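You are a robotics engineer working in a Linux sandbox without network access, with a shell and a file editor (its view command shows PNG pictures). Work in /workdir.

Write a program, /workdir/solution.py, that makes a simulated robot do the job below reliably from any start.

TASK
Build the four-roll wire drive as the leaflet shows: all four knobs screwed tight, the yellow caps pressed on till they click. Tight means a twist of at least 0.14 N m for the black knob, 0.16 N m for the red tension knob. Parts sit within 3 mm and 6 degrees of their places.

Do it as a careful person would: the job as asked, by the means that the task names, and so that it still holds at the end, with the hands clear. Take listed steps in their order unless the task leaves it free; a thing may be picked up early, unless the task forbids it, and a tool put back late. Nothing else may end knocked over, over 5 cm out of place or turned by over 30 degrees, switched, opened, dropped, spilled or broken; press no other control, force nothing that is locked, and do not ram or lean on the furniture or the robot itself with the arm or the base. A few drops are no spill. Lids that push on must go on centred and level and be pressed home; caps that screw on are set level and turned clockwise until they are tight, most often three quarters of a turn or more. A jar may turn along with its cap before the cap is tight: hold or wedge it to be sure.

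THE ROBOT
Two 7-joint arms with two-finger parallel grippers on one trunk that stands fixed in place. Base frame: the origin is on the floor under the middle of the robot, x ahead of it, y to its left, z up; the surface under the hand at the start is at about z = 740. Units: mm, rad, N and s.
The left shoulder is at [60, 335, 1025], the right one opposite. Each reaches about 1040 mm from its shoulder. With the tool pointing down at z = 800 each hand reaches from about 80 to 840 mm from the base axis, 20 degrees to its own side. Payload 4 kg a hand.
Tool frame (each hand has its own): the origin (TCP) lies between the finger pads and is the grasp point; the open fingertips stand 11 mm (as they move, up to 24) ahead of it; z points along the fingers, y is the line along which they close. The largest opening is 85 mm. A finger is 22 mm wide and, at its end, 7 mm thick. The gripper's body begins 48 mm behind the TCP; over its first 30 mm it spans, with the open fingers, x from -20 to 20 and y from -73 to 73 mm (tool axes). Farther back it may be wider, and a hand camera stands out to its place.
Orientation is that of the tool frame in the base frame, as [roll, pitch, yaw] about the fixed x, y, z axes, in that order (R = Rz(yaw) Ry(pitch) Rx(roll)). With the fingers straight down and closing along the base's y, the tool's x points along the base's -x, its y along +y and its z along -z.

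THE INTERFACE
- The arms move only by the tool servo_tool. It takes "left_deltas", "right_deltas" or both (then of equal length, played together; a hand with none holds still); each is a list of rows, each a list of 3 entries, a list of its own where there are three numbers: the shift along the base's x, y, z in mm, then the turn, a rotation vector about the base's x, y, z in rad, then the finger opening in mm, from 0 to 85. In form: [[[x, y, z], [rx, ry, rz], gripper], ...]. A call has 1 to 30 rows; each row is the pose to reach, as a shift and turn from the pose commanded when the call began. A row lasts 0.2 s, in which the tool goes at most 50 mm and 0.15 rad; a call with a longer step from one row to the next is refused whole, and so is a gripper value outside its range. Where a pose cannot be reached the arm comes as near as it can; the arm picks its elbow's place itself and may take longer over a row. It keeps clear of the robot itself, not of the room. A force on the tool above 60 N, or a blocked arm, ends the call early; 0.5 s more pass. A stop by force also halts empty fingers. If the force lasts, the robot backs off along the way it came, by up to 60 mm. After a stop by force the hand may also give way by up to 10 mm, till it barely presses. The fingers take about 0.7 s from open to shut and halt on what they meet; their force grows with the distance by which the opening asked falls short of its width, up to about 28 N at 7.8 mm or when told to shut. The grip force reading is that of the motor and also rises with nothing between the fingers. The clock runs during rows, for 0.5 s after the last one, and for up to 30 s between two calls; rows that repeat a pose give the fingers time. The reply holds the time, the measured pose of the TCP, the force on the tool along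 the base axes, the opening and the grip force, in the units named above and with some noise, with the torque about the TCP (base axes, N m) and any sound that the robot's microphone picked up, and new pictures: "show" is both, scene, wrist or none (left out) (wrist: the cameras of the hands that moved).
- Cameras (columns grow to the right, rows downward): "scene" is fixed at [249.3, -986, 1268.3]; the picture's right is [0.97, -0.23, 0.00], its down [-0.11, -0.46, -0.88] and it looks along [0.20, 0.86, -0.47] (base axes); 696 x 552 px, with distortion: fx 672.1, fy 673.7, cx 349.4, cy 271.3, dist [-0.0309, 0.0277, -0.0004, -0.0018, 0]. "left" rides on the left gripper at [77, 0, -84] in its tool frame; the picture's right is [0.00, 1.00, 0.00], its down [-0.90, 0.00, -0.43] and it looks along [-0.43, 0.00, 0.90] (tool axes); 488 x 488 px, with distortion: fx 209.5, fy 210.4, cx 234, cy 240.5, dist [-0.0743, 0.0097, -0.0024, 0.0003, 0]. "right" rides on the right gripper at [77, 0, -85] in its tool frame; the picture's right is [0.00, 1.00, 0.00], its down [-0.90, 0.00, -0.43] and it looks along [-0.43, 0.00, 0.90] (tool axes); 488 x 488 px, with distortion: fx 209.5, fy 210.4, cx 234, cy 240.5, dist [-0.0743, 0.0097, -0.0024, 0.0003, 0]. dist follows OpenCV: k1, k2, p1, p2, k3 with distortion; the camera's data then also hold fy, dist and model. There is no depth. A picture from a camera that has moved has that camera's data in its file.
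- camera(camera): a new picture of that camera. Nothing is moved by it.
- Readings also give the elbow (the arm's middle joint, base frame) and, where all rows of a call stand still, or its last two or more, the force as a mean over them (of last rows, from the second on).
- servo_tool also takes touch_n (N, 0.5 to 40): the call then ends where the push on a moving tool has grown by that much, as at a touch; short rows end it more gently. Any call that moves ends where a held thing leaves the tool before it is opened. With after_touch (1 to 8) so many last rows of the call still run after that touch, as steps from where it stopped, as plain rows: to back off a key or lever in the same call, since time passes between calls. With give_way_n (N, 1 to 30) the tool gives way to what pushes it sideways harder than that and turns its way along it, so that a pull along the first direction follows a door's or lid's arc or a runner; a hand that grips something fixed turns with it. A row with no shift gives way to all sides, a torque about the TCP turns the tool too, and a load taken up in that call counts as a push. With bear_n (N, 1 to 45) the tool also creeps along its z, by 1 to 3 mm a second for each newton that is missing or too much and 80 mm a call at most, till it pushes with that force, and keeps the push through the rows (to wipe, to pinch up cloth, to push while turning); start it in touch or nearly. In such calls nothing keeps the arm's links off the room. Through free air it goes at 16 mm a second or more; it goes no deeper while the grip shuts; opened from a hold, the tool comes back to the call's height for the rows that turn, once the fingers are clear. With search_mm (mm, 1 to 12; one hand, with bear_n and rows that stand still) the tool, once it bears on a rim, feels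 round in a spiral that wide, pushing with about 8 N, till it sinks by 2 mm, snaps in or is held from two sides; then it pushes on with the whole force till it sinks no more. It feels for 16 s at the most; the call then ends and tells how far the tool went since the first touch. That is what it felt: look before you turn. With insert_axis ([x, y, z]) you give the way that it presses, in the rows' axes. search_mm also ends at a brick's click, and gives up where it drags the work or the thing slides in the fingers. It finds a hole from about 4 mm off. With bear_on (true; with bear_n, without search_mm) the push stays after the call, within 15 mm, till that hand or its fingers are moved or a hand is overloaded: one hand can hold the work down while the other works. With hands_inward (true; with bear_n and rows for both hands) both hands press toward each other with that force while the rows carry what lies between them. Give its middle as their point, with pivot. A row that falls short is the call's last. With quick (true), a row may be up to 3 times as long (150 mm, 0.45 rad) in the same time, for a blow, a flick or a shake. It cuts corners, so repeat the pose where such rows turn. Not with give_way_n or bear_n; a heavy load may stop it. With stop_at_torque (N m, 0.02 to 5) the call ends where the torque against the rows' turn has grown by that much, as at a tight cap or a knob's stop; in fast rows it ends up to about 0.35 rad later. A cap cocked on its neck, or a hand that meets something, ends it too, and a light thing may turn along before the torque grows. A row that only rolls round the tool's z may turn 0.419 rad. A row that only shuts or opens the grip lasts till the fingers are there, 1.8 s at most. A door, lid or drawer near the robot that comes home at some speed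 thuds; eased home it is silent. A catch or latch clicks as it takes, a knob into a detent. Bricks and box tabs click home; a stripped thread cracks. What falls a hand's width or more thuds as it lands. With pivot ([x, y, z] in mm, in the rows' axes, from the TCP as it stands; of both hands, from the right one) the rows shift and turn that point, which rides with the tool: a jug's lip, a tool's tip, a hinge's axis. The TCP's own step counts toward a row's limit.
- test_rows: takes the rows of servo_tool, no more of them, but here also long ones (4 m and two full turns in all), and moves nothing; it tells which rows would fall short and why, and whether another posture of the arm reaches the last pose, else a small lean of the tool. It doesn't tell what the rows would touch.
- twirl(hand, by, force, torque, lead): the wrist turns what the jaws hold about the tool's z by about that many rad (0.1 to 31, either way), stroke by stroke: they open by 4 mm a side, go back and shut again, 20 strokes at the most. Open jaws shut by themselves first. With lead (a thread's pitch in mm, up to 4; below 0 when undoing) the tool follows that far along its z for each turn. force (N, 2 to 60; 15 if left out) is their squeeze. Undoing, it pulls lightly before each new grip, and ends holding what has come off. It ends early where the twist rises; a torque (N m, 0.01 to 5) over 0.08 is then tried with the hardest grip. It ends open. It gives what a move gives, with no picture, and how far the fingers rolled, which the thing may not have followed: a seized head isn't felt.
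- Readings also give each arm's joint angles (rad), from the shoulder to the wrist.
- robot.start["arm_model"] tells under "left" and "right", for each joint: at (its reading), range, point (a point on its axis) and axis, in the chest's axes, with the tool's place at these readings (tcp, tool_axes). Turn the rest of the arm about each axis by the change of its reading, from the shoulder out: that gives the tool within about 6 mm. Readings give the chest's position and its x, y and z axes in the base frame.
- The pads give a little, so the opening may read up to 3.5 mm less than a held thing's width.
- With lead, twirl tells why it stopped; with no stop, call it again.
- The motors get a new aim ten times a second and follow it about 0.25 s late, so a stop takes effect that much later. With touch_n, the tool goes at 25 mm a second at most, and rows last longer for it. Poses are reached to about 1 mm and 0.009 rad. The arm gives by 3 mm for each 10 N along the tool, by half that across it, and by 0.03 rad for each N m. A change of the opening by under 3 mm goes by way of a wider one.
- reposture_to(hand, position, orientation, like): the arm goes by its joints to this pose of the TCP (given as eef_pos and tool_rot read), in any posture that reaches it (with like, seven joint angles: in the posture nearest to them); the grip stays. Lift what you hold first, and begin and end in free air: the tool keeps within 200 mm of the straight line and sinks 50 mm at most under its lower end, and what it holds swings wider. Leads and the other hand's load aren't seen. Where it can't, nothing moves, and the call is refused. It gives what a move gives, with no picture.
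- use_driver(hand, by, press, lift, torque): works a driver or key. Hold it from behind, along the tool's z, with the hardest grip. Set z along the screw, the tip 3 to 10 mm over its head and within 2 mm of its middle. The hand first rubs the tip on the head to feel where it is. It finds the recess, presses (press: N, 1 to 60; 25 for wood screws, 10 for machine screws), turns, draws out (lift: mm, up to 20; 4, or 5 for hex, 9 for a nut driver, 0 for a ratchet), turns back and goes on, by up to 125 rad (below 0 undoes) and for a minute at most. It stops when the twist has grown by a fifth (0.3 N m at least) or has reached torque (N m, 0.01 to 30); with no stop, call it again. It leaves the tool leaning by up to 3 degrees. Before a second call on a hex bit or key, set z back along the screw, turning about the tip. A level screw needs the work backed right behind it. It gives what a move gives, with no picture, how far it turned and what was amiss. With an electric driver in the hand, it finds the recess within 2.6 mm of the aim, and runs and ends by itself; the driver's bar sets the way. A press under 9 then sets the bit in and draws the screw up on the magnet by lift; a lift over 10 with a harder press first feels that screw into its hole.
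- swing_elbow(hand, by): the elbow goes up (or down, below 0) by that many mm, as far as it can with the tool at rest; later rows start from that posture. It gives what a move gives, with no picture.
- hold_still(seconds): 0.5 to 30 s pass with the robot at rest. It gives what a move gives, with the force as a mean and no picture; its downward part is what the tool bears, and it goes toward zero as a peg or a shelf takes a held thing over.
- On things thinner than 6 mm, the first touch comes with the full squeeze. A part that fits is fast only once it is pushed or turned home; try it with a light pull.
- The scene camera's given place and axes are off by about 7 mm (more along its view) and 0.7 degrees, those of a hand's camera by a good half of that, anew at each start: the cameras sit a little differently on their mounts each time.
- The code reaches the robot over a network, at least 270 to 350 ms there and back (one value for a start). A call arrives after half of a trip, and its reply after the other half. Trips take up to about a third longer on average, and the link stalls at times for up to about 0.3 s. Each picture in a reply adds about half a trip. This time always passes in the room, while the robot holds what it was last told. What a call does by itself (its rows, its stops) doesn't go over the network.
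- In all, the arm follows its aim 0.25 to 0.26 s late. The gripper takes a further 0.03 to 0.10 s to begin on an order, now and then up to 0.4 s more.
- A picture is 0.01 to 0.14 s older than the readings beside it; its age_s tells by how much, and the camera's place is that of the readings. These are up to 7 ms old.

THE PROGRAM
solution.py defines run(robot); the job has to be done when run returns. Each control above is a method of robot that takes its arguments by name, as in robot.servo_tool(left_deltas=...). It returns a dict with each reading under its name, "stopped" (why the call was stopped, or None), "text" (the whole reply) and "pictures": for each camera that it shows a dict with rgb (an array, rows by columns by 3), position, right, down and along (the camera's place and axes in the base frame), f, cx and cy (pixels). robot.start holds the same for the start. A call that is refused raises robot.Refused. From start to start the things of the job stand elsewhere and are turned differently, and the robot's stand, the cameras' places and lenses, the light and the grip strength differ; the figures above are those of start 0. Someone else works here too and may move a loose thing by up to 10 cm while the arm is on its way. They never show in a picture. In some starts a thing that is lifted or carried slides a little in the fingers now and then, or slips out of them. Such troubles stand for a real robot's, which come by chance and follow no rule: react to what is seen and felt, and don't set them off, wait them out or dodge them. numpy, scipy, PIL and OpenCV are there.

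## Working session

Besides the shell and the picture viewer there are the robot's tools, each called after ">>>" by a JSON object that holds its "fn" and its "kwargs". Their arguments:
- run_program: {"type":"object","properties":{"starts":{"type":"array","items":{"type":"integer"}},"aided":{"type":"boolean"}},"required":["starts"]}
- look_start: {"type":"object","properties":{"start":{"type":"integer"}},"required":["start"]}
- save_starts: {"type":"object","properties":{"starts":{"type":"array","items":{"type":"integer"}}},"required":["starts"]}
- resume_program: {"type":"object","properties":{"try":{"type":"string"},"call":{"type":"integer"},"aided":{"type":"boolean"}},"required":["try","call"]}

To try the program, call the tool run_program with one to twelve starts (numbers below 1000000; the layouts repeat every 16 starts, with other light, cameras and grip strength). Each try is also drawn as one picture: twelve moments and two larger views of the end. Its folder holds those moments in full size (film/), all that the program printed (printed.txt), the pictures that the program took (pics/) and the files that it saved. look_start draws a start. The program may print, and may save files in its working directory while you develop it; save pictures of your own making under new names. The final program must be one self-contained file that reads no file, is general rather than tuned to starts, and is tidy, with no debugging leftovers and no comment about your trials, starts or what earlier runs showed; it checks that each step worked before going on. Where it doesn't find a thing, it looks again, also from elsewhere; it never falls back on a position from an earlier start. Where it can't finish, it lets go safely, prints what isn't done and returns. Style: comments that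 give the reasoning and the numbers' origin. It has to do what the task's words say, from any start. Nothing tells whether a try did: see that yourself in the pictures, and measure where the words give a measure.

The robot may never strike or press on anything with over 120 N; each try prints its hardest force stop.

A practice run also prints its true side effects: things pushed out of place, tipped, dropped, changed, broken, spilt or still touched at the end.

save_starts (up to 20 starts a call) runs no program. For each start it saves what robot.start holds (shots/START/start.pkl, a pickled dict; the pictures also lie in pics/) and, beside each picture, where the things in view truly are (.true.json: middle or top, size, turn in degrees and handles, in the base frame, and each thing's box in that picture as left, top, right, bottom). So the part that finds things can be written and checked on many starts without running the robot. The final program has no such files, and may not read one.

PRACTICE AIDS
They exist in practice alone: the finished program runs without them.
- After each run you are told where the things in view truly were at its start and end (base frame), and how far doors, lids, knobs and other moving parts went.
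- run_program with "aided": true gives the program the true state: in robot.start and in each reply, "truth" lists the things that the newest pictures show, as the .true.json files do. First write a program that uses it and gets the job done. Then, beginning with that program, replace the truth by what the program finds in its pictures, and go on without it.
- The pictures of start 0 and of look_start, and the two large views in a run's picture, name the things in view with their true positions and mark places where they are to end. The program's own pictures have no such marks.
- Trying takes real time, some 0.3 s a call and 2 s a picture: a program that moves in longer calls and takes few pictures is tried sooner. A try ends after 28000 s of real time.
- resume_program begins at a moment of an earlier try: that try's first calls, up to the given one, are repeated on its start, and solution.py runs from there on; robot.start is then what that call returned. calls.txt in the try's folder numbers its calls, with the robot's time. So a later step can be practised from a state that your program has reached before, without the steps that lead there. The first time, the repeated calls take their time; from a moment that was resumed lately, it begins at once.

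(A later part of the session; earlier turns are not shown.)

>>> {"fn": "resume_program", "kwargs": {"try": "016_start2020", "call": 121, "aided": true}}

```text
start 2020: the program ran to its end; ended at 1829 s after 173 calls; force stops 0; side effects: none; picture: runs/021_start2020/film.png
truly, at the start (base frame, mm): brass pinion middle [386.0, -193.0, 755.0], turned -152.0 degrees; white wire guide middle [372.0, -108.0, 758.0], turned 46.0 degrees; white gear middle [582.0, 343.0, 756.0], turned 66.0 degrees; grooved drive roll middle [702.0, 157.0, 756.0], turned -145.0 degrees; pressure arm middle [511.0, 303.0, 767.0], turned 73.0 degrees; black pressure roll middle [379.0, 312.0, 752.0], turned -129.0 degrees; brass wire guide middle [472.0, -109.0, 768.0], turned 82.0 degrees; white gear middle [697.0, -55.0, 756.0], turned 151.0 degrees; grooved drive roll middle [446.0, -34.0, 756.0], turned -154.0 degrees; pressure arm middle [649.0, -255.0, 767.0], turned -90.0 degrees; black pressure roll middle [667.0, -360.0, 752.0], turned -37.0 degrees; brass wire guide middle [415.0, 26.0, 768.0], turned -179.0 degrees; black knob middle [771.0, 299.0, 752.0], turned -132.0 degrees; yellow axle cap middle [700.0, 379.0, 758.0], turned -107.0 degrees; red tension knob middle [658.0, 467.0, 763.0], turned -38.0 degrees; black knob middle [747.0, -165.0, 753.0], turned -86.0 degrees
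truly, at the end (base frame, mm): brass pinion middle [561.0, 40.0, 806.0], turned -95.0 degrees; white wire guide middle [595.0, 35.0, 821.0], turned 91.0 degrees; white gear middle [574.0, 85.0, 806.0], turned 15.0 degrees; grooved drive roll middle [589.0, 69.0, 821.0], turned -17.0 degrees; pressure arm middle [616.0, 99.0, 817.0], turned 90.0 degrees; black pressure roll middle [379.0, 312.0, 752.0], turned -130.0 degrees; brass wire guide middle [595.0, -42.0, 818.0], turned 90.0 degrees; white gear middle [575.0, -5.0, 806.0], turned 175.0 degrees; grooved drive roll middle [573.0, 93.0, 831.0], turned -175.0 degrees; pressure arm middle [616.0, -18.0, 817.0], turned -90.0 degrees; black pressure roll middle [667.0, -361.0, 752.0], turned -37.0 degrees; brass wire guide middle [595.0, 123.0, 818.0], turned -90.0 degrees; black knob middle [771.0, 299.0, 752.0], turned -132.0 degrees; yellow axle cap middle [700.0, 379.0, 758.0], turned -107.0 degrees; red tension knob middle [658.0, 467.0, 763.0], turned -38.0 degrees; black knob middle [747.0, -165.0, 753.0], turned -86.0 degrees
grooved drive roll: it is not down on its seat
grooved drive roll: none is in sight
grooved drive roll: none is in sight
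grooved drive roll: none is in sight
grooved drive roll: none is in sight
grooved drive roll: none is in sight
grooved drive roll: none is in sight
grooved drive roll: none is in sight
grooved drive roll: none is in sight
grooved drive roll: none is in sight
grooved drive roll: none is in sight
grooved drive roll: none is in sight
Not done: the grooved drive roll could not be fitted; 2 x grooved drive roll not fitted; 2 x black pressure roll not fitted; 2 x yellow axle cap not fitted; 2 x black knob not fitted; 2 x red tension knob not fitted.
```

```bash
cd /workdir/dev; cut -c1-200 ../runs/021_start2020/log.txt | grep -v "g 8[45]" | head -70
```

```text
  1 540.9s/4 L 1 {'show': 'wrist'} [575.7, 86.8, 868.3] F [0.22, 0.16, -0.25] Tz 0.01 g 20.1 0.0 j [-0.6, 1.3, 0.5, 1.1, -2.3]  
  1 540.9s/4 R 1 {'show': 'wrist'} [260.8, -599.3, 998.6] F [-0.16, 0.02, 0.01] Tz -0.01 g 19.8 0.1 j [0.4, 1.9, -0.0, 1.1, 1.0]  
===== grooved drive roll [574.3  85.  811.8]
  11 601.8s/112 L reposture_to {'like': [-0.94, 0.12, 0, 1.89, 0, 1.13, 0.94], 'position': [259.7, 600.3, 997.3], 'orientation': [-3.142, 0.0, -0.004]} [259.9, 600.0, 997.6] F [0.8, -0.1, 0.6] Tz 0.04
stock 13 ['grooved drive roll', 'black pressure roll', 'black knob']
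stock 13 ['grooved drive roll', 'black pressure roll', 'black knob']
plan left 46 True part [445.8 -33.8 755.8] 0.0 to [574.  85. 837.] [535.02  -0.76   0.     0.78   2.33] [583.44  -0.45  -0.     1.01   2.02]
  22 697.8s/321 L 17 {'show': 'wrist'} [447.5, -33.9, 824.8] F [0.18, -0.32, -0.03] Tz -0.02 g 52.5 0.0 j [0.3, 1.5, -0.2, 0.9, -2.1]  
seen [446.2 -34.2 755.8] 0.0 score 0.62 0.64 TRUE roll d=[-0.2  0.2  0.2] tilt 0 yaw -154.0
  23 701.4s/327 L 7 {'touch_n': 12} [446.4, -32.8, 775.3] F [0.5, -0.2, 0.4] Tz 0.04 g 52.5 0.0 j [0.2, 1.5, -0.3, 0.8, -2.1]  
  24 703.4s/334 L 1  [446.5, -32.9, 775.8] F [-0.13, -0.1, 0.23] Tz 0.0 g 39.9 41.6 j [0.3, 1.5, -0.3, 0.8, -2.1]  
  25 706.5s/344 L 11 {'show': 'wrist'} [573.8, 86.3, 869.6] F [-0.9, 0.5, -1.7] Tz -0.03 g 39.9 41.4 j [0.3, 1.3, -0.2, 1.1, -1.9]  
held [ 0.21  0.06 -0.01  0.6 ] [-1.3   1.75 -0.04  0.65]  TRUE roll d=[ 0.2 -0.4  0.3] tilt 0 yaw -154.0
  26 708.0s/349 L 2  [574.3, 85.7, 869.0] F [-0.6, 0.6, 7.2] Tz 0.03 g 39.9 41.4 j [0.3, 1.3, -0.2, 1.1, -1.9]  
  27 709.6s/357 L 10 {'touch_n': 7} [574.4, 85.1, 868.7] F [-0.2, 0.6, -0.2] Tz -0.01 g 39.9 40.7 j [0.3, 1.3, -0.2, 1.1, -1.9] ["stopped in row 3 (left hand): the force on the tool changed by as much
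  28 726.2s/452 L 3 {'bear_n': 9, 'search_mm': 5} [576.1, 90.1, 861.6] F [-0.43, -0.58, 6.71] Tz 0.01 g 39.9 41.0 j [0.3, 1.3, -0.2, 1.1, -1.8] ['the left tool went since the first touch: [1.9, 4.3, -
left 23.8
  29 727.8s/460 L 8 {'touch_n': 7} [575.8, 89.8, 861.4] F [-0.5, -0.3, 0.0] Tz -0.01 g 39.9 40.8 j [0.3, 1.3, -0.2, 1.1, -1.8] ["stopped in row 4 (left hand): the force on the tool changed by as much 
  30 731.4s/478 L 3 {'bear_n': 9, 'search_mm': 5} [576.4, 94.1, 852.8] F [-0.8, 1.63, 5.23] Tz 0.03 g 39.1 38.2 j [0.3, 1.3, -0.2, 1.0, -1.8] ['the left tool went since the first touch: [0.4, 4.0, -6.
left 15.0
  31 732.9s/487 L 6 {'touch_n': 7} [576.5, 94.2, 852.8] F [-0.7, 0.1, 0.1] Tz 0.0 g 39.1 37.6 j [0.3, 1.3, -0.2, 1.0, -1.8] ["stopped in row 3 (left hand): the force on the tool changed by as much as 
  32 742.5s/546 L 3 {'bear_n': 9, 'search_mm': 5} [570.6, 93.6, 854.2] F [-1.42, 1.59, 6.71] Tz 0.01 g 39.1 38.2 j [0.3, 1.4, -0.2, 1.0, -1.8] ['the left tool went since the first touch: [-6.4, -0.6, 
left 16.4
  33 744.7s/555 L 6 {'show': 'wrist'} [569.6, 93.4, 894.4] F [0.6, -1.0, -0.5] Tz -0.04 g 47.3 0.1 j [0.3, 1.4, -0.2, 1.1, -1.8]  
placed rise inf 0.65 0.19 TRUE gear d=[ -0.3  -0.  -11.8] tilt 0 yaw 15.0
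  34 749.5s/563 L 16  [573.8, 85.5, 878.8] F [0.16, 0.01, -0.15] Tz -0.02 g 13.8 0.0 j [-0.1, 1.3, 0.1, 1.1, -0.5]  
  35 752.1s/574 L 12 {'touch_n': 20} [575.1, 86.8, 865.3] F [0.0, 1.2, 3.0] Tz -0.02 g 15.0 16.5 j [-0.1, 1.3, 0.1, 1.1, -0.5] ["stopped in row 9 (left hand): the force on the tool changed by as much 
  36 754.3s/585 L 9 {'touch_n': 20} [575.7, 86.0, 864.5] F [-0.8, 0.6, 3.6] Tz -0.05 g 15.4 9.4 j [-0.1, 1.3, 0.1, 1.1, -0.5] ["stopped in row 6 (left hand): the force on the tool changed by as much a
PRESS 16.8
  37 755.9s/592 L 3  [576.8, 85.8, 885.8] F [0.0, 0.1, 0.2] Tz -0.02 g 13.8 0.0 j [-0.1, 1.3, 0.1, 1.1, -0.5] ['stopped in row 3 (left hand): the held thing left the tool; the commanded pose is now th
SETBACK it is not down on its seat
===== grooved drive roll [574.3  85.  811.8]
  38 758.2s/596 L 6 {'show': 'wrist'} [576.9, 85.7, 926.0] F [0.0, -0.4, 0.6] Tz 0.01 g 21.6 0.1 j [-0.1, 1.2, 0.1, 1.2, -0.5]  
stock 12 ['grooved drive roll', 'black pressure roll', 'black knob']
stock 12 ['grooved drive roll', 'black pressure roll', 'black knob']
SETBACK none is in sight
===== grooved drive roll [574.3  85.  811.8]
stock 12 ['grooved drive roll', 'black pressure roll', 'black knob']
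stock 12 ['grooved drive roll', 'black pressure roll', 'black knob']
SETBACK none is in sight
===== grooved drive roll [574.3  85.  811.8]
stock 12 ['grooved drive roll', 'black pressure roll', 'black knob']
stock 12 ['grooved drive roll', 'black pressure roll', 'black knob']
SETBACK none is in sight
===== grooved drive roll [574.3  85.  811.8]
stock 12 ['grooved drive roll', 'black pressure roll', 'black knob']
stock 12 ['grooved drive roll', 'black pressure roll', 'black knob']
SETBACK none is in sight
===== grooved drive roll [574.3  85.  811.8]
stock 12 ['grooved drive roll', 'black pressure roll', 'black knob']
stock 12 ['grooved drive roll', 'black pressure roll', 'black knob']
SETBACK none is in sight
===== grooved drive roll [574.3  85.  811.8]
  97 1252.0s/1698 R reposture_to {'like': [-0.94, 0.12, 0, 1.89, 0, 1.13, 0.94], 'position': [258.5, -599.8, 998.4], 'orientation': [3.138, -0.005, 0.003]} [258.4, -599.4, 998.6] F [0.0, -1.0, -0.2] T
stock 12 ['grooved drive roll', 'black pressure roll', 'black knob']
stock 12 ['grooved drive roll', 'black pressure roll', 'black knob']
SETBACK none is in sight
===== grooved drive roll [574.3  85.  811.8]
  110 1353.2s/1918 R reposture_to {'like': [-0.94, 0.12, 0, 1.89, 0, 1.13, 0.94], 'position': [261.4, -600.4, 1000.6], 'orientation': [3.141, -0.003, -0.004]} [261.6, -600.6, 1000.3] F [1.1, 0.3, -1.0
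stock 12 ['grooved drive roll', 'black pressure roll', 'black knob']
stock 12 ['grooved drive roll', 'black pressure roll', 'black knob']
SETBACK none is in sight
===== grooved drive roll [574.3  85.  811.8]
  123 1457.3s/2144 R reposture_to {'like': [-0.94, 0.12, 0, 1.89, 0, 1.13, 0.94], 'position': [259.5, -599.4, 1000.0], 'orientation': [3.138, 0.0, 0.002]} [259.2, -599.5, 1000.0] F [-0.2, -0.4, -0.1] 
stock 12 ['grooved drive roll', 'black pressure roll', 'black knob']
stock 12 ['grooved drive roll', 'black pressure roll', 'black knob']
SETBACK none is in sight
===== grooved drive roll [574.3  85.  811.8]
  136 1561.0s/2384 R reposture_to {'like': [-0.94, 0.12, 0, 1.89, 0, 1.13, 0.94], 'position': [260.7, -599.0, 999.0], 'orientation': [3.14, 0.002, 0.0]} [260.7, -599.0, 999.4] F [0.3, -0.3, -0.2] Tz 0
stock 12 ['grooved drive roll', 'black pressure roll', 'black knob']
```

```bash
cd /workdir/dev; cat build.sh; ls src; wc -l src/*; ls ../runs
```

```text
#!/bin/bash
# usage: build.sh [extra files...]  -> solution.py with the harness;  build.sh final -> clean
cd /workdir/dev
if [ "$1" = final ]; then cat src/*.py | grep -v '# DEV$' > ../solution.py; else cat src/*.py "$@" hook.py > ../solution.py; fi
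python3 -m py_compile ../solution.py && wc -l ../solution.py
00_head.py
10_geometry.py
20_shapes.py
30_gripper.py
40_vision.py
50_hand.py
60_bench.py
65_finder.py
70_plan.py
80_job.py
   22 src/00_head.py
  152 src/10_geometry.py
  150 src/20_shapes.py
   35 src/30_gripper.py
  281 src/40_vision.py
  234 src/50_hand.py
  216 src/60_bench.py
  212 src/65_finder.py
  238 src/70_plan.py
  374 src/80_job.py
 1914 total
002_start0
003_start0
004_start10
004_start13
004_start15
004_start4
005_start0
005_start16
006_start0
006_start32
007_start0
007_start1
007_start10
007_start11
007_start2
007_start3
007_start4
007_start5
007_start6
007_start7
007_start8
007_start9
008_start13
008_start15
008_start4
008_start9
009_start12
009_start13
009_start15
009_start4
010_start17
010_start18
010_start19
010_start21
010_start22
010_start29
010_start30
010_start48
013_start1000
013_start1010
013_start1014
013_start1015
013_start1022
013_start1023
013_start1028
013_start1058
014_start1000
014_start1001
014_start1002
014_start1003
014_start1004
014_start1015
014_start1022
014_start1023
014_start1028
014_start1058
014_start13
014_start18
015_start2001
015_start2002
015_start2006
015_start2007
015_start2008
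015_start2009
015_start2010
015_start2012
016_start2016
016_start2019
016_start2020
016_start2021
016_start2023
016_start2027
016_start2029
016_start2031
017_start2019
018_start2019
019_start2019
020_start2021
021_start2020
```

```bash
cd /workdir/dev; cat src/00_head.py src/80_job.py
```

```text
"""Builds the four-roll wire drive in the order of its leaflet.

The base plate is both the work and the target on which the hand cameras are
calibrated. Each loose part is found by colour, measured by fitting its shape
to the pictures, looked at again just before it is gripped, checked in the
fingers, set in its place and checked there.
"""
import itertools
from copy import copy
from dataclasses import dataclass, field, replace
from functools import cached_property, lru_cache

import cv2
import numpy as np
from scipy import ndimage
from scipy.spatial.transform import Rotation


class Setback(Exception):
    """A step did not work out; it may be tried again."""


# ------------------------------------------------------------------ the job

# Where the left camera looks from, counted from the plate's middle: place, heading and lean.
# The right one mirrors it. Slanted views from several sides fix the cameras' mounts.
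PLUMB = (0, 0, 0)
CLOSE_UPS = [((-120, 190, 200), -2.6, (0, -0.35, 0)), ((0, 130, 190), -1.57, (-0.5, 0, 0))]
SURVEY = [((x, y, 260), 0, PLUMB) for x, y in ((-120, 150), (120, 150), (120, 380), (-120, 380))]
TURNED_SURVEY = [((x, y, 260), 1.2, PLUMB)
                 for x, y in ((-150, 480), (90, 480), (90, 230), (-150, 230))]
AHEAD = (450, 0, 900)       # the middle of what the hands reach, well over the bench
PARKED = (260, 600, 1000)   # the left hand's place while the right one works
AT_EASE = [-0.94, 0.12, 0, 1.89, 0, 1.13, 0.94]     # either arm's joints there, by the arm model
MAX_TRIES = 12              # for one part; turning it over and passing it across take up to three

PITCH = 1                   # of the knobs' M6 threads,
THREAD = 6                  # which take hold this far over the seat
FIRST_STROKE = 4.0          # rad, the most that one call can turn about an axis beside the TCP
FLAT = np.pi / 3            # from one side of the black knob to the next
MAX_STROKES = 14            # twice as many as the thread is long


class Builder:
    """Carries out the steps and checks each."""

    def __init__(self, robot):
        self.hands = [Hand(robot, name) for name in ("left", "right")]
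        self.bench = self.finder = None
        self.shifts = itertools.cycle(40 * np.c_[circle(5), np.zeros(5)] + 30 * EX)

    def tour(self, middle, stops):
        """The views of both hands from a list of stops."""
        views = []
        for hand in self.hands:
            self.untwist(hand)
        for eye, heading, lean in stops:
            paths = {}
            for hand in self.hands:
                mirror = np.array([1, hand.side, 1])
                rot = tool_axes(hand.side * heading, hand.side * mirror * lean)
                goal = pose_of(middle + mirror * eye - rot @ CAMERA[:3, 3], rot)
                hand.opening = WIDE_OPEN
                paths[hand] = self.route(hand, goal)
            check(play(paths, show="wrist"))
            views += [hand.view for hand in self.hands]
        return views

    def route(self, hand, goal):
        """A hand's path to a goal, with a last row to settle. It stays high till there is a map."""
        path = Planner(self.bench).route(hand, goal) if self.bench else hand.line(hand.aim, goal)
        return path + [goal]

    def find_work(self):
        """Finds the plate, calibrates both cameras on it and finds the parts."""
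        first_views = [hand.view for hand in self.hands]
        plate = find_plate(first_views)
        if plate is None:
            plate = find_plate(self.tour(AHEAD, SURVEY))
        if plate is None:
            raise Setback("the base plate is not in sight")
        views = self.tour(plate[:3, 3], CLOSE_UPS + SURVEY)
        self.bench = Bench(calibrate(self.hands, plate, first_views + views), views)
        self.finder = Finder(self.bench)
        self.finder.take_stock(views)
        note('bench', plate=self.bench.plate, cams=[(h.mount, h.gain, h.palette) for h in self.hands], loose=[(KINDS.index(p.kind), p.pose) for p in self.bench.loose])  # DEV
        log('stock', len(self.bench.loose), [k.name for k in self.bench.missing()])  # DEV

    def search(self, kind):
        """Looks for a part of this kind on the plate, and over the bench from new places."""
        middle, shift = self.bench.plate[:3, 3], next(self.shifts)
        views = self.tour(middle, CLOSE_UPS)
        for stops in (SURVEY, TURNED_SURVEY):
            views += self.tour(middle + shift, stops)
            note('search', kind=KINDS.index(kind), count=len(views), fitted=len(self.bench.fitted))  # DEV
            self.finder.take_stock(views, StraySearch(self.bench, kind, views).find())
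            [log('STRAY', p.middle.round(1), round(tilt_of(p.pose), 2), round(p.merit), truth_near(p.middle)) for p in self.bench.loose if self.bench.is_stray(p)]  # DEV
            log('stock', len(self.bench.loose + self.bench.fitted), [k.name for k in self.bench.missing()])  # DEV
            if not self.bench.missing():
                break

    def parking(self, hand):
        """A hand's path to its place at the side; none if it is there."""
        goal = pose_of(np.multiply(PARKED, (1, hand.side, 1)), tool_axes(0))
        return self.route(hand, goal) if apart(goal, hand.aim)[0] > 10 else []

    def untwist(self, hand):
        """Resets the posture of an arm that has wound itself up, in the free air at the side.

        That happens bit by bit when the upper arm passes the vertical, and in the
        end the first joint's stop keeps the hand from reaching across the bench.
        """
        if hand.twist > 1:
            check(hand.follow(self.parking(hand)))
            hand.reposture(AT_EASE)

    def travel(self, hand, goal, **options):
        """Takes a hand to a goal, while the other one gets out of its way."""
        other, = set(self.hands) - {hand}
        away, path = self.parking(other), self.route(hand, goal)
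        head_start = max(len(away) - len(path), 4) if away else 0
        check(play({other: away, hand: [hand.aim] * head_start + path}, **options))
        if any(apart(hand.pose, goal) > (3, 0.03)):
            check(hand.move(goal, **options))
        if any(apart(hand.pose, goal) > (5, 0.05)):
            raise Setback("the arm fell short")

    def nearer_hand(self, pose):
        return self.hands[int(pose[1, 3] < 0)]

    def plan(self, part, seat, failed):
        """The next move for a part. Where it cannot be gripped, it is gently pushed aside."""
        planner = Planner(self.bench, part)
        move = planner.plan(part, seat, self.hands, failed)
        if move:
            return move
        start, end = planner.sweep(part)
        log('SWEEP', start[:3, 3].round(), end[:3, 3].round())  # DEV
        hand = self.nearer_hand(start)
        hand.opening = 0
        self.travel(hand, moved(start, EZ * HOVER))
        hand.lower(start, 8, stride=10)
        hand.move(end, 4, touch_n=5)
        raise Setback("there was no room to grip it")

    def approach(self, part, seat, failed):
        """Takes a hand over a part and measures it from there. Gives the move that grips it."""
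        move = self.plan(part, seat, failed)
        for _ in range(4):
            hand = move.hand
            hand.opening = move.opening
            log('plan', hand.name, round(move.cost), move.direct, 'part', part.middle.round(1), round(tilt_of(part.pose), 2), 'to', move.release[:3, 3].round(), np.round(hand.stance(move.grasp), 2), np.round(hand.stance(move.release), 2))  # DEV
            self.untwist(hand)
            failed.append(move)     # until it has worked
            self.travel(hand, move.hover, show="wrist")
            if not self.finder.review(part, hand.view):
                log('review', DEV.best and '%.2f %.2f' % (DEV.best.colour, DEV.best.edges), truth_near(part.middle))  # DEV
                raise Setback("it is no longer where it was seen")
            failed.pop()
            log('seen', part.middle.round(1), round(tilt_of(part.pose), 2), 'score %.2f %.2f' % (DEV.best.colour, DEV.best.edges), truth_near(part.middle))  # DEV
            move = self.plan(part, seat, failed)
            if move.hand is hand and all(apart(move.hover, hand.aim) < (25, 0.6)):
                return move
        raise Setback("the views of it do not agree")

    def grip(self, move):
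        """Takes hold of a part from just over it."""
        hand = move.hand
        hand.opening = move.opening
        if any(apart(move.hover, hand.aim) > (3, 0.05)):
            check(hand.move(move.hover))
        if hand.lower(move.grasp, 12, stride=10) > 3:
            raise Setback("the fingers met something on their way down")
        hand.opening = 0
        check(hand.follow([hand.aim]))
        if abs(hand.gap - move.load.handle.width) > 3:
            raise Setback("the fingers did not close on it as they should")
        x, _, z = apply(inverse(move.grasp), hand.pose[:3, 3])      # the pads centre it along y
        hand.load = replace(move.load, grip=move.load.grip @ pose_of((x, 0, z)))
        self.bench.loose.remove(move.load.part)

    def carry(self, hand, target, height, exact=False):
        """Takes the held part to a height over a pose and sees how it sits in the fingers.

        Gives the tool's pose at which the part is at that pose.
        """
        load, grip = hand.load, hand.load.grip
        self.travel(hand, moved(target @ grip, EZ * height), show="wrist")
        if not hand.holds():
            raise Setback("it slipped out of the fingers")
        if not hand.measure_grip() and exact:
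            raise Setback("it sits askew in the fingers")
        if not load.part.kind.period:       # a round part need not be turned back
            target = target @ pose_of(rot=turn(EZ * yaw_of(grip @ inverse(load.grip))))
        return target @ load.grip

    def set_down(self, hand, target):
        """Puts the held part down at a pose, and sees how it came to lie."""
        load = hand.load
        hand.lower(self.carry(hand, target, 20), 5)
        part = Part(load.part.kind, hand.pose @ inverse(load.grip))
        hand.let_go()
        if self.finder.review(part, hand.view):
            self.bench.loose.append(part)
        log('down', part.middle.round(1), round(tilt_of(part.pose), 2), truth_near(part.middle))  # DEV

    def insert(self, hand, goal, short):
        """Lowers the held part onto its pin or into its socket, to so far short of the goal."""
        entry = hand.load.part.kind.entry
        check(hand.move(at_height(goal, min(goal[2, 3] + entry + 4, hand.aim[2, 3]))))
        goal = moved(goal, EZ * short)
        for _ in range(3):
            # Aiming 1 mm deeper makes up for the arm's play.
            if hand.lower(at_height(hand.aim, goal[2, 3] - 1), 7) > 3.5 and hand.holds():
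                hand.follow([hand.aim] * 3, bear_n=9, search_mm=5)      # it stands on a rim
            if not hand.holds():
                raise Setback("it slipped out of the fingers")
            left = (hand.pose - goal)[2, 3]
            log('left', left.round(1))  # DEV
            if left < 2.5:
                return
        if short + left > entry - 4:    # else it is on its pin, and can be pressed home
            raise Setback("it does not go onto its seat")

    def set_on(self, hand, target):
        """Takes the held part to its seat. A cap is pressed on, a knob started on its thread."""
        load, kind = hand.load, hand.load.part.kind
        goal = self.carry(hand, target, kind.entry + 10, exact=True)
        hand.clicked = False
        self.insert(hand, goal, THREAD if kind.twist else kind.drop)
        if kind.clicks and not hand.clicked:
            hand.follow([hand.aim] * 5, bear_n=15)      # about the most that the pads pass on
        if kind.twist:
            hand.load = None    # from here on it must not be lifted
            axis = (hand.aim @ inverse(load.grip))[:3, 3]
            check(hand.follow([turned_about(hand.aim, axis, turn(-EZ * angle))
                               for angle in np.linspace(0, FIRST_STROKE, MAX_ROWS)], bear_n=6))

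    def assemble(self, move, seat):
        """Fits the held part on its seat, lets go, and sees or feels that it is home."""
        hand, load = move.hand, move.hand.load
        kind = load.part.kind
        if not load.part.sits_on(seat):
            self.set_on(hand, move.target)
        hand.load = None
        if kind.twist:
            self.screw(hand, kind, seat)
        yaw = 0 if kind.period else yaw_of(inverse(seat) @ hand.pose @ inverse(load.grip))
        part = Part(kind, seat @ pose_of(rot=turn(EZ * yaw)))
        hand.let_go()
        note('placed', kind=KINDS.index(kind), pose=part.pose)  # DEV
        log('placed rise %.1f' % self.finder.rise(part, [hand.view]), '%.2f %.2f' % (DEV.best.colour, DEV.best.edges), truth_near(part.middle))  # DEV
        if abs(self.finder.rise(part, [hand.view])) > 2.5 or kind.clicks and not hand.clicked:
            self.press_home(hand, part)
        return part

    def press_home(self, hand, part):
        """Presses on a part with the fingertips, and feels whether its top is where it belongs."""
        kind = part.kind
        top = kind.handles[0].band[1]
        hand.opening = 14 if kind.entry > top else 0        # astride a pin that comes through
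        tip = apply(part.pose, (*kind.handles[-1].at, top + fingertip(hand.opening)))
        goal = pose_of(tip, tool_axes(yaw_of(self.bench.plate)))
        self.travel(hand, moved(goal, EZ * (kind.entry + 10)))
        left = hand.lower(moved(goal, -EZ * 10), 20) - 10   # the arm gives by 7 mm at that push
        log('PRESS', round(left, 1))  # DEV
        hand.move(moved(goal, EZ * HOVER), 25)
        if abs(left) > 2:
            raise Setback("it is not down on its seat")

    def screw(self, hand, kind, seat):
        """Turns a knob that is on its thread clockwise, stroke by stroke, until it is tight."""
        handle = kind.handles[0]
        centre, height = (seat @ grip_on(handle, 0, 0))[:3, 3], THREAD - 1

        def roll(opening, angle, sink=0, **options):
            hand.opening = opening
            path = [pose_of(centre + EZ * (height - share * sink),
                            tool_axes(yaw_of(hand.aim) + share * angle))
                    for share in np.linspace(0, 1, int(np.ceil(abs(angle) / ROW_ROLL)) + 1)]
            return hand.follow([hand.aim] + path, **options)

        def wind_up(limit):     # by whole flats, so that the pads meet two of them again
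            check(roll(handle.width + 8, (limit - hand.roll) // FLAT * FLAT))

        for _ in range(MAX_STROKES):
            wind_up(MAX_ROLL)
            angle = hand.roll + 2.5 * FLAT
            sink = min(height, PITCH * angle / (2 * np.pi))
            # A light grip, about 12 N, cannot harm the thread while a fast stroke comes to a stop.
            stopped = roll(handle.width - 4.5, -angle, sink, stop_at_torque=0.1)
            height -= sink
            if stopped or sink < PITCH / 2:     # a weak grip may slip without a stop
                wind_up(FLAT)
                if self.tighten(hand, kind.twist):
                    return
        raise Setback("it does not get tight")

    def tighten(self, hand, needed):
        """Turns on in small steps with the hardest grip. True if the twist reached what is needed.

        The twist is read at rest. It grows by about 0.02 N m a step, and one
        reading is good to 0.025 N m, so several are averaged. With a weak grip
        the pads begin to slip at about 0.21 N m.
        """
        hand.opening, twists = 0, []
        hand.follow([hand.aim])
        for step in range(16):
            hand.follow([moved(hand.aim, rot=turn(-EZ * 0.05))])
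            twists.append(hand.reading("wrist_torque")[2])
            log('twists', np.round(twists, 2)) if step == 15 or step >= 2 and np.mean(twists[-3:]) > needed + 0.08 or step == 5 and np.mean(twists) < 0.04 else None  # DEV
            if step >= 2 and np.mean(twists[-3:]) > needed + 0.08:
                return True
            if step == 5 and np.mean(twists) < 0.04:    # it still runs free
                return False
        return np.convolve(twists, np.full(5, 0.2)).max() > needed + 0.02

    def free_hands(self):
        """Brings both hands into free air, empty. What they hold goes back where it lay."""
        for hand in self.hands:
            if hand.holds():
                self.set_down(hand, hand.load.part.pose)
            elif hand.load or hand.aim[2, 3] < self.bench.plate[2, 3] + 100:
                hand.let_go()

    def advance(self, kind, seat, failed):
        """Makes the next move with a part of this kind. Gives the part if it is then fitted."""
        parts = [part for part in self.bench.loose if part.kind is kind]
        if not parts:
            raise Setback("none is in sight")
        # What has fallen on the plate may be in the way. The left seat comes first.
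        part = max(parts, key=lambda part: (self.bench.is_stray(part), part.middle[1]))
        if part.sits_on(seat) and not kind.twist:
            part.pose = seat
            self.press_home(self.nearer_hand(seat), part)
            self.bench.loose.remove(part)
            return part
        move = self.approach(part, seat, failed)
        failed.append(move)     # if it comes up again, it has not helped
        self.grip(move)
        if move.direct or part.sits_on(seat):
            return self.assemble(move, seat)
        self.set_down(move.hand, move.target)
        return None

    def install(self, kind, seat):
        """Fits a part of this kind on a seat. After a setback it starts over from a new survey."""
        failed, upset = [], False
        for _ in range(MAX_TRIES):
            log('=====', kind.name, seat[:3, 3].round(1))  # DEV
            try:
                if upset or kind in self.bench.missing():
                    self.free_hands()
                    self.search(kind)
                part, upset = self.advance(kind, seat, failed), False
            except Setback as setback:
                print(f"{kind.name}: {setback}")
                log('SETBACK', setback)  # DEV
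                part, upset = None, True
            if part:
                self.bench.fitted.append(part)
                return
        raise Setback(f"the {kind.name} could not be fitted")

    def build(self):
        """Does the leaflet's steps, and at last looks whether all is still in place."""
        self.find_work()
        for kind in KINDS:
            for seat in kind.seats:
                self.install(kind, self.bench.plate @ seat)
        views = self.tour(self.bench.plate[:3, 3], CLOSE_UPS[::-1])
        note('final')  # DEV
        log('final', [(round(self.finder.rise(part, views), 1), round(DEV.best.colour, 2), round(DEV.best.edges, 2)) for part in self.bench.fitted])  # DEV
        for part in self.bench.fitted:
            if abs(self.finder.rise(part, views)) > 3:
                raise Setback(f"the last look does not show a {part.kind.name} in its place")

    def withdraw(self):
        """Leaves both hands empty and clear of the work."""
        if self.bench:
            self.free_hands()
            for hand in self.hands:
                hand.follow(self.parking(hand))


def run(robot):
    builder, troubles = Builder(robot), []
    for step in (builder.build, builder.withdraw):
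        try:
            step()
        except Setback as setback:
            troubles.append(str(setback))
    fitted = [part.kind for part in builder.bench.fitted] if builder.bench else []
    troubles += [f"{len(kind.seats) - fitted.count(kind)} x {kind.name} not fitted"
                 for kind in KINDS if fitted.count(kind) < len(kind.seats)]
    print(f"Not done: {'; '.join(troubles)}." if troubles else "The wire drive is built.")
```

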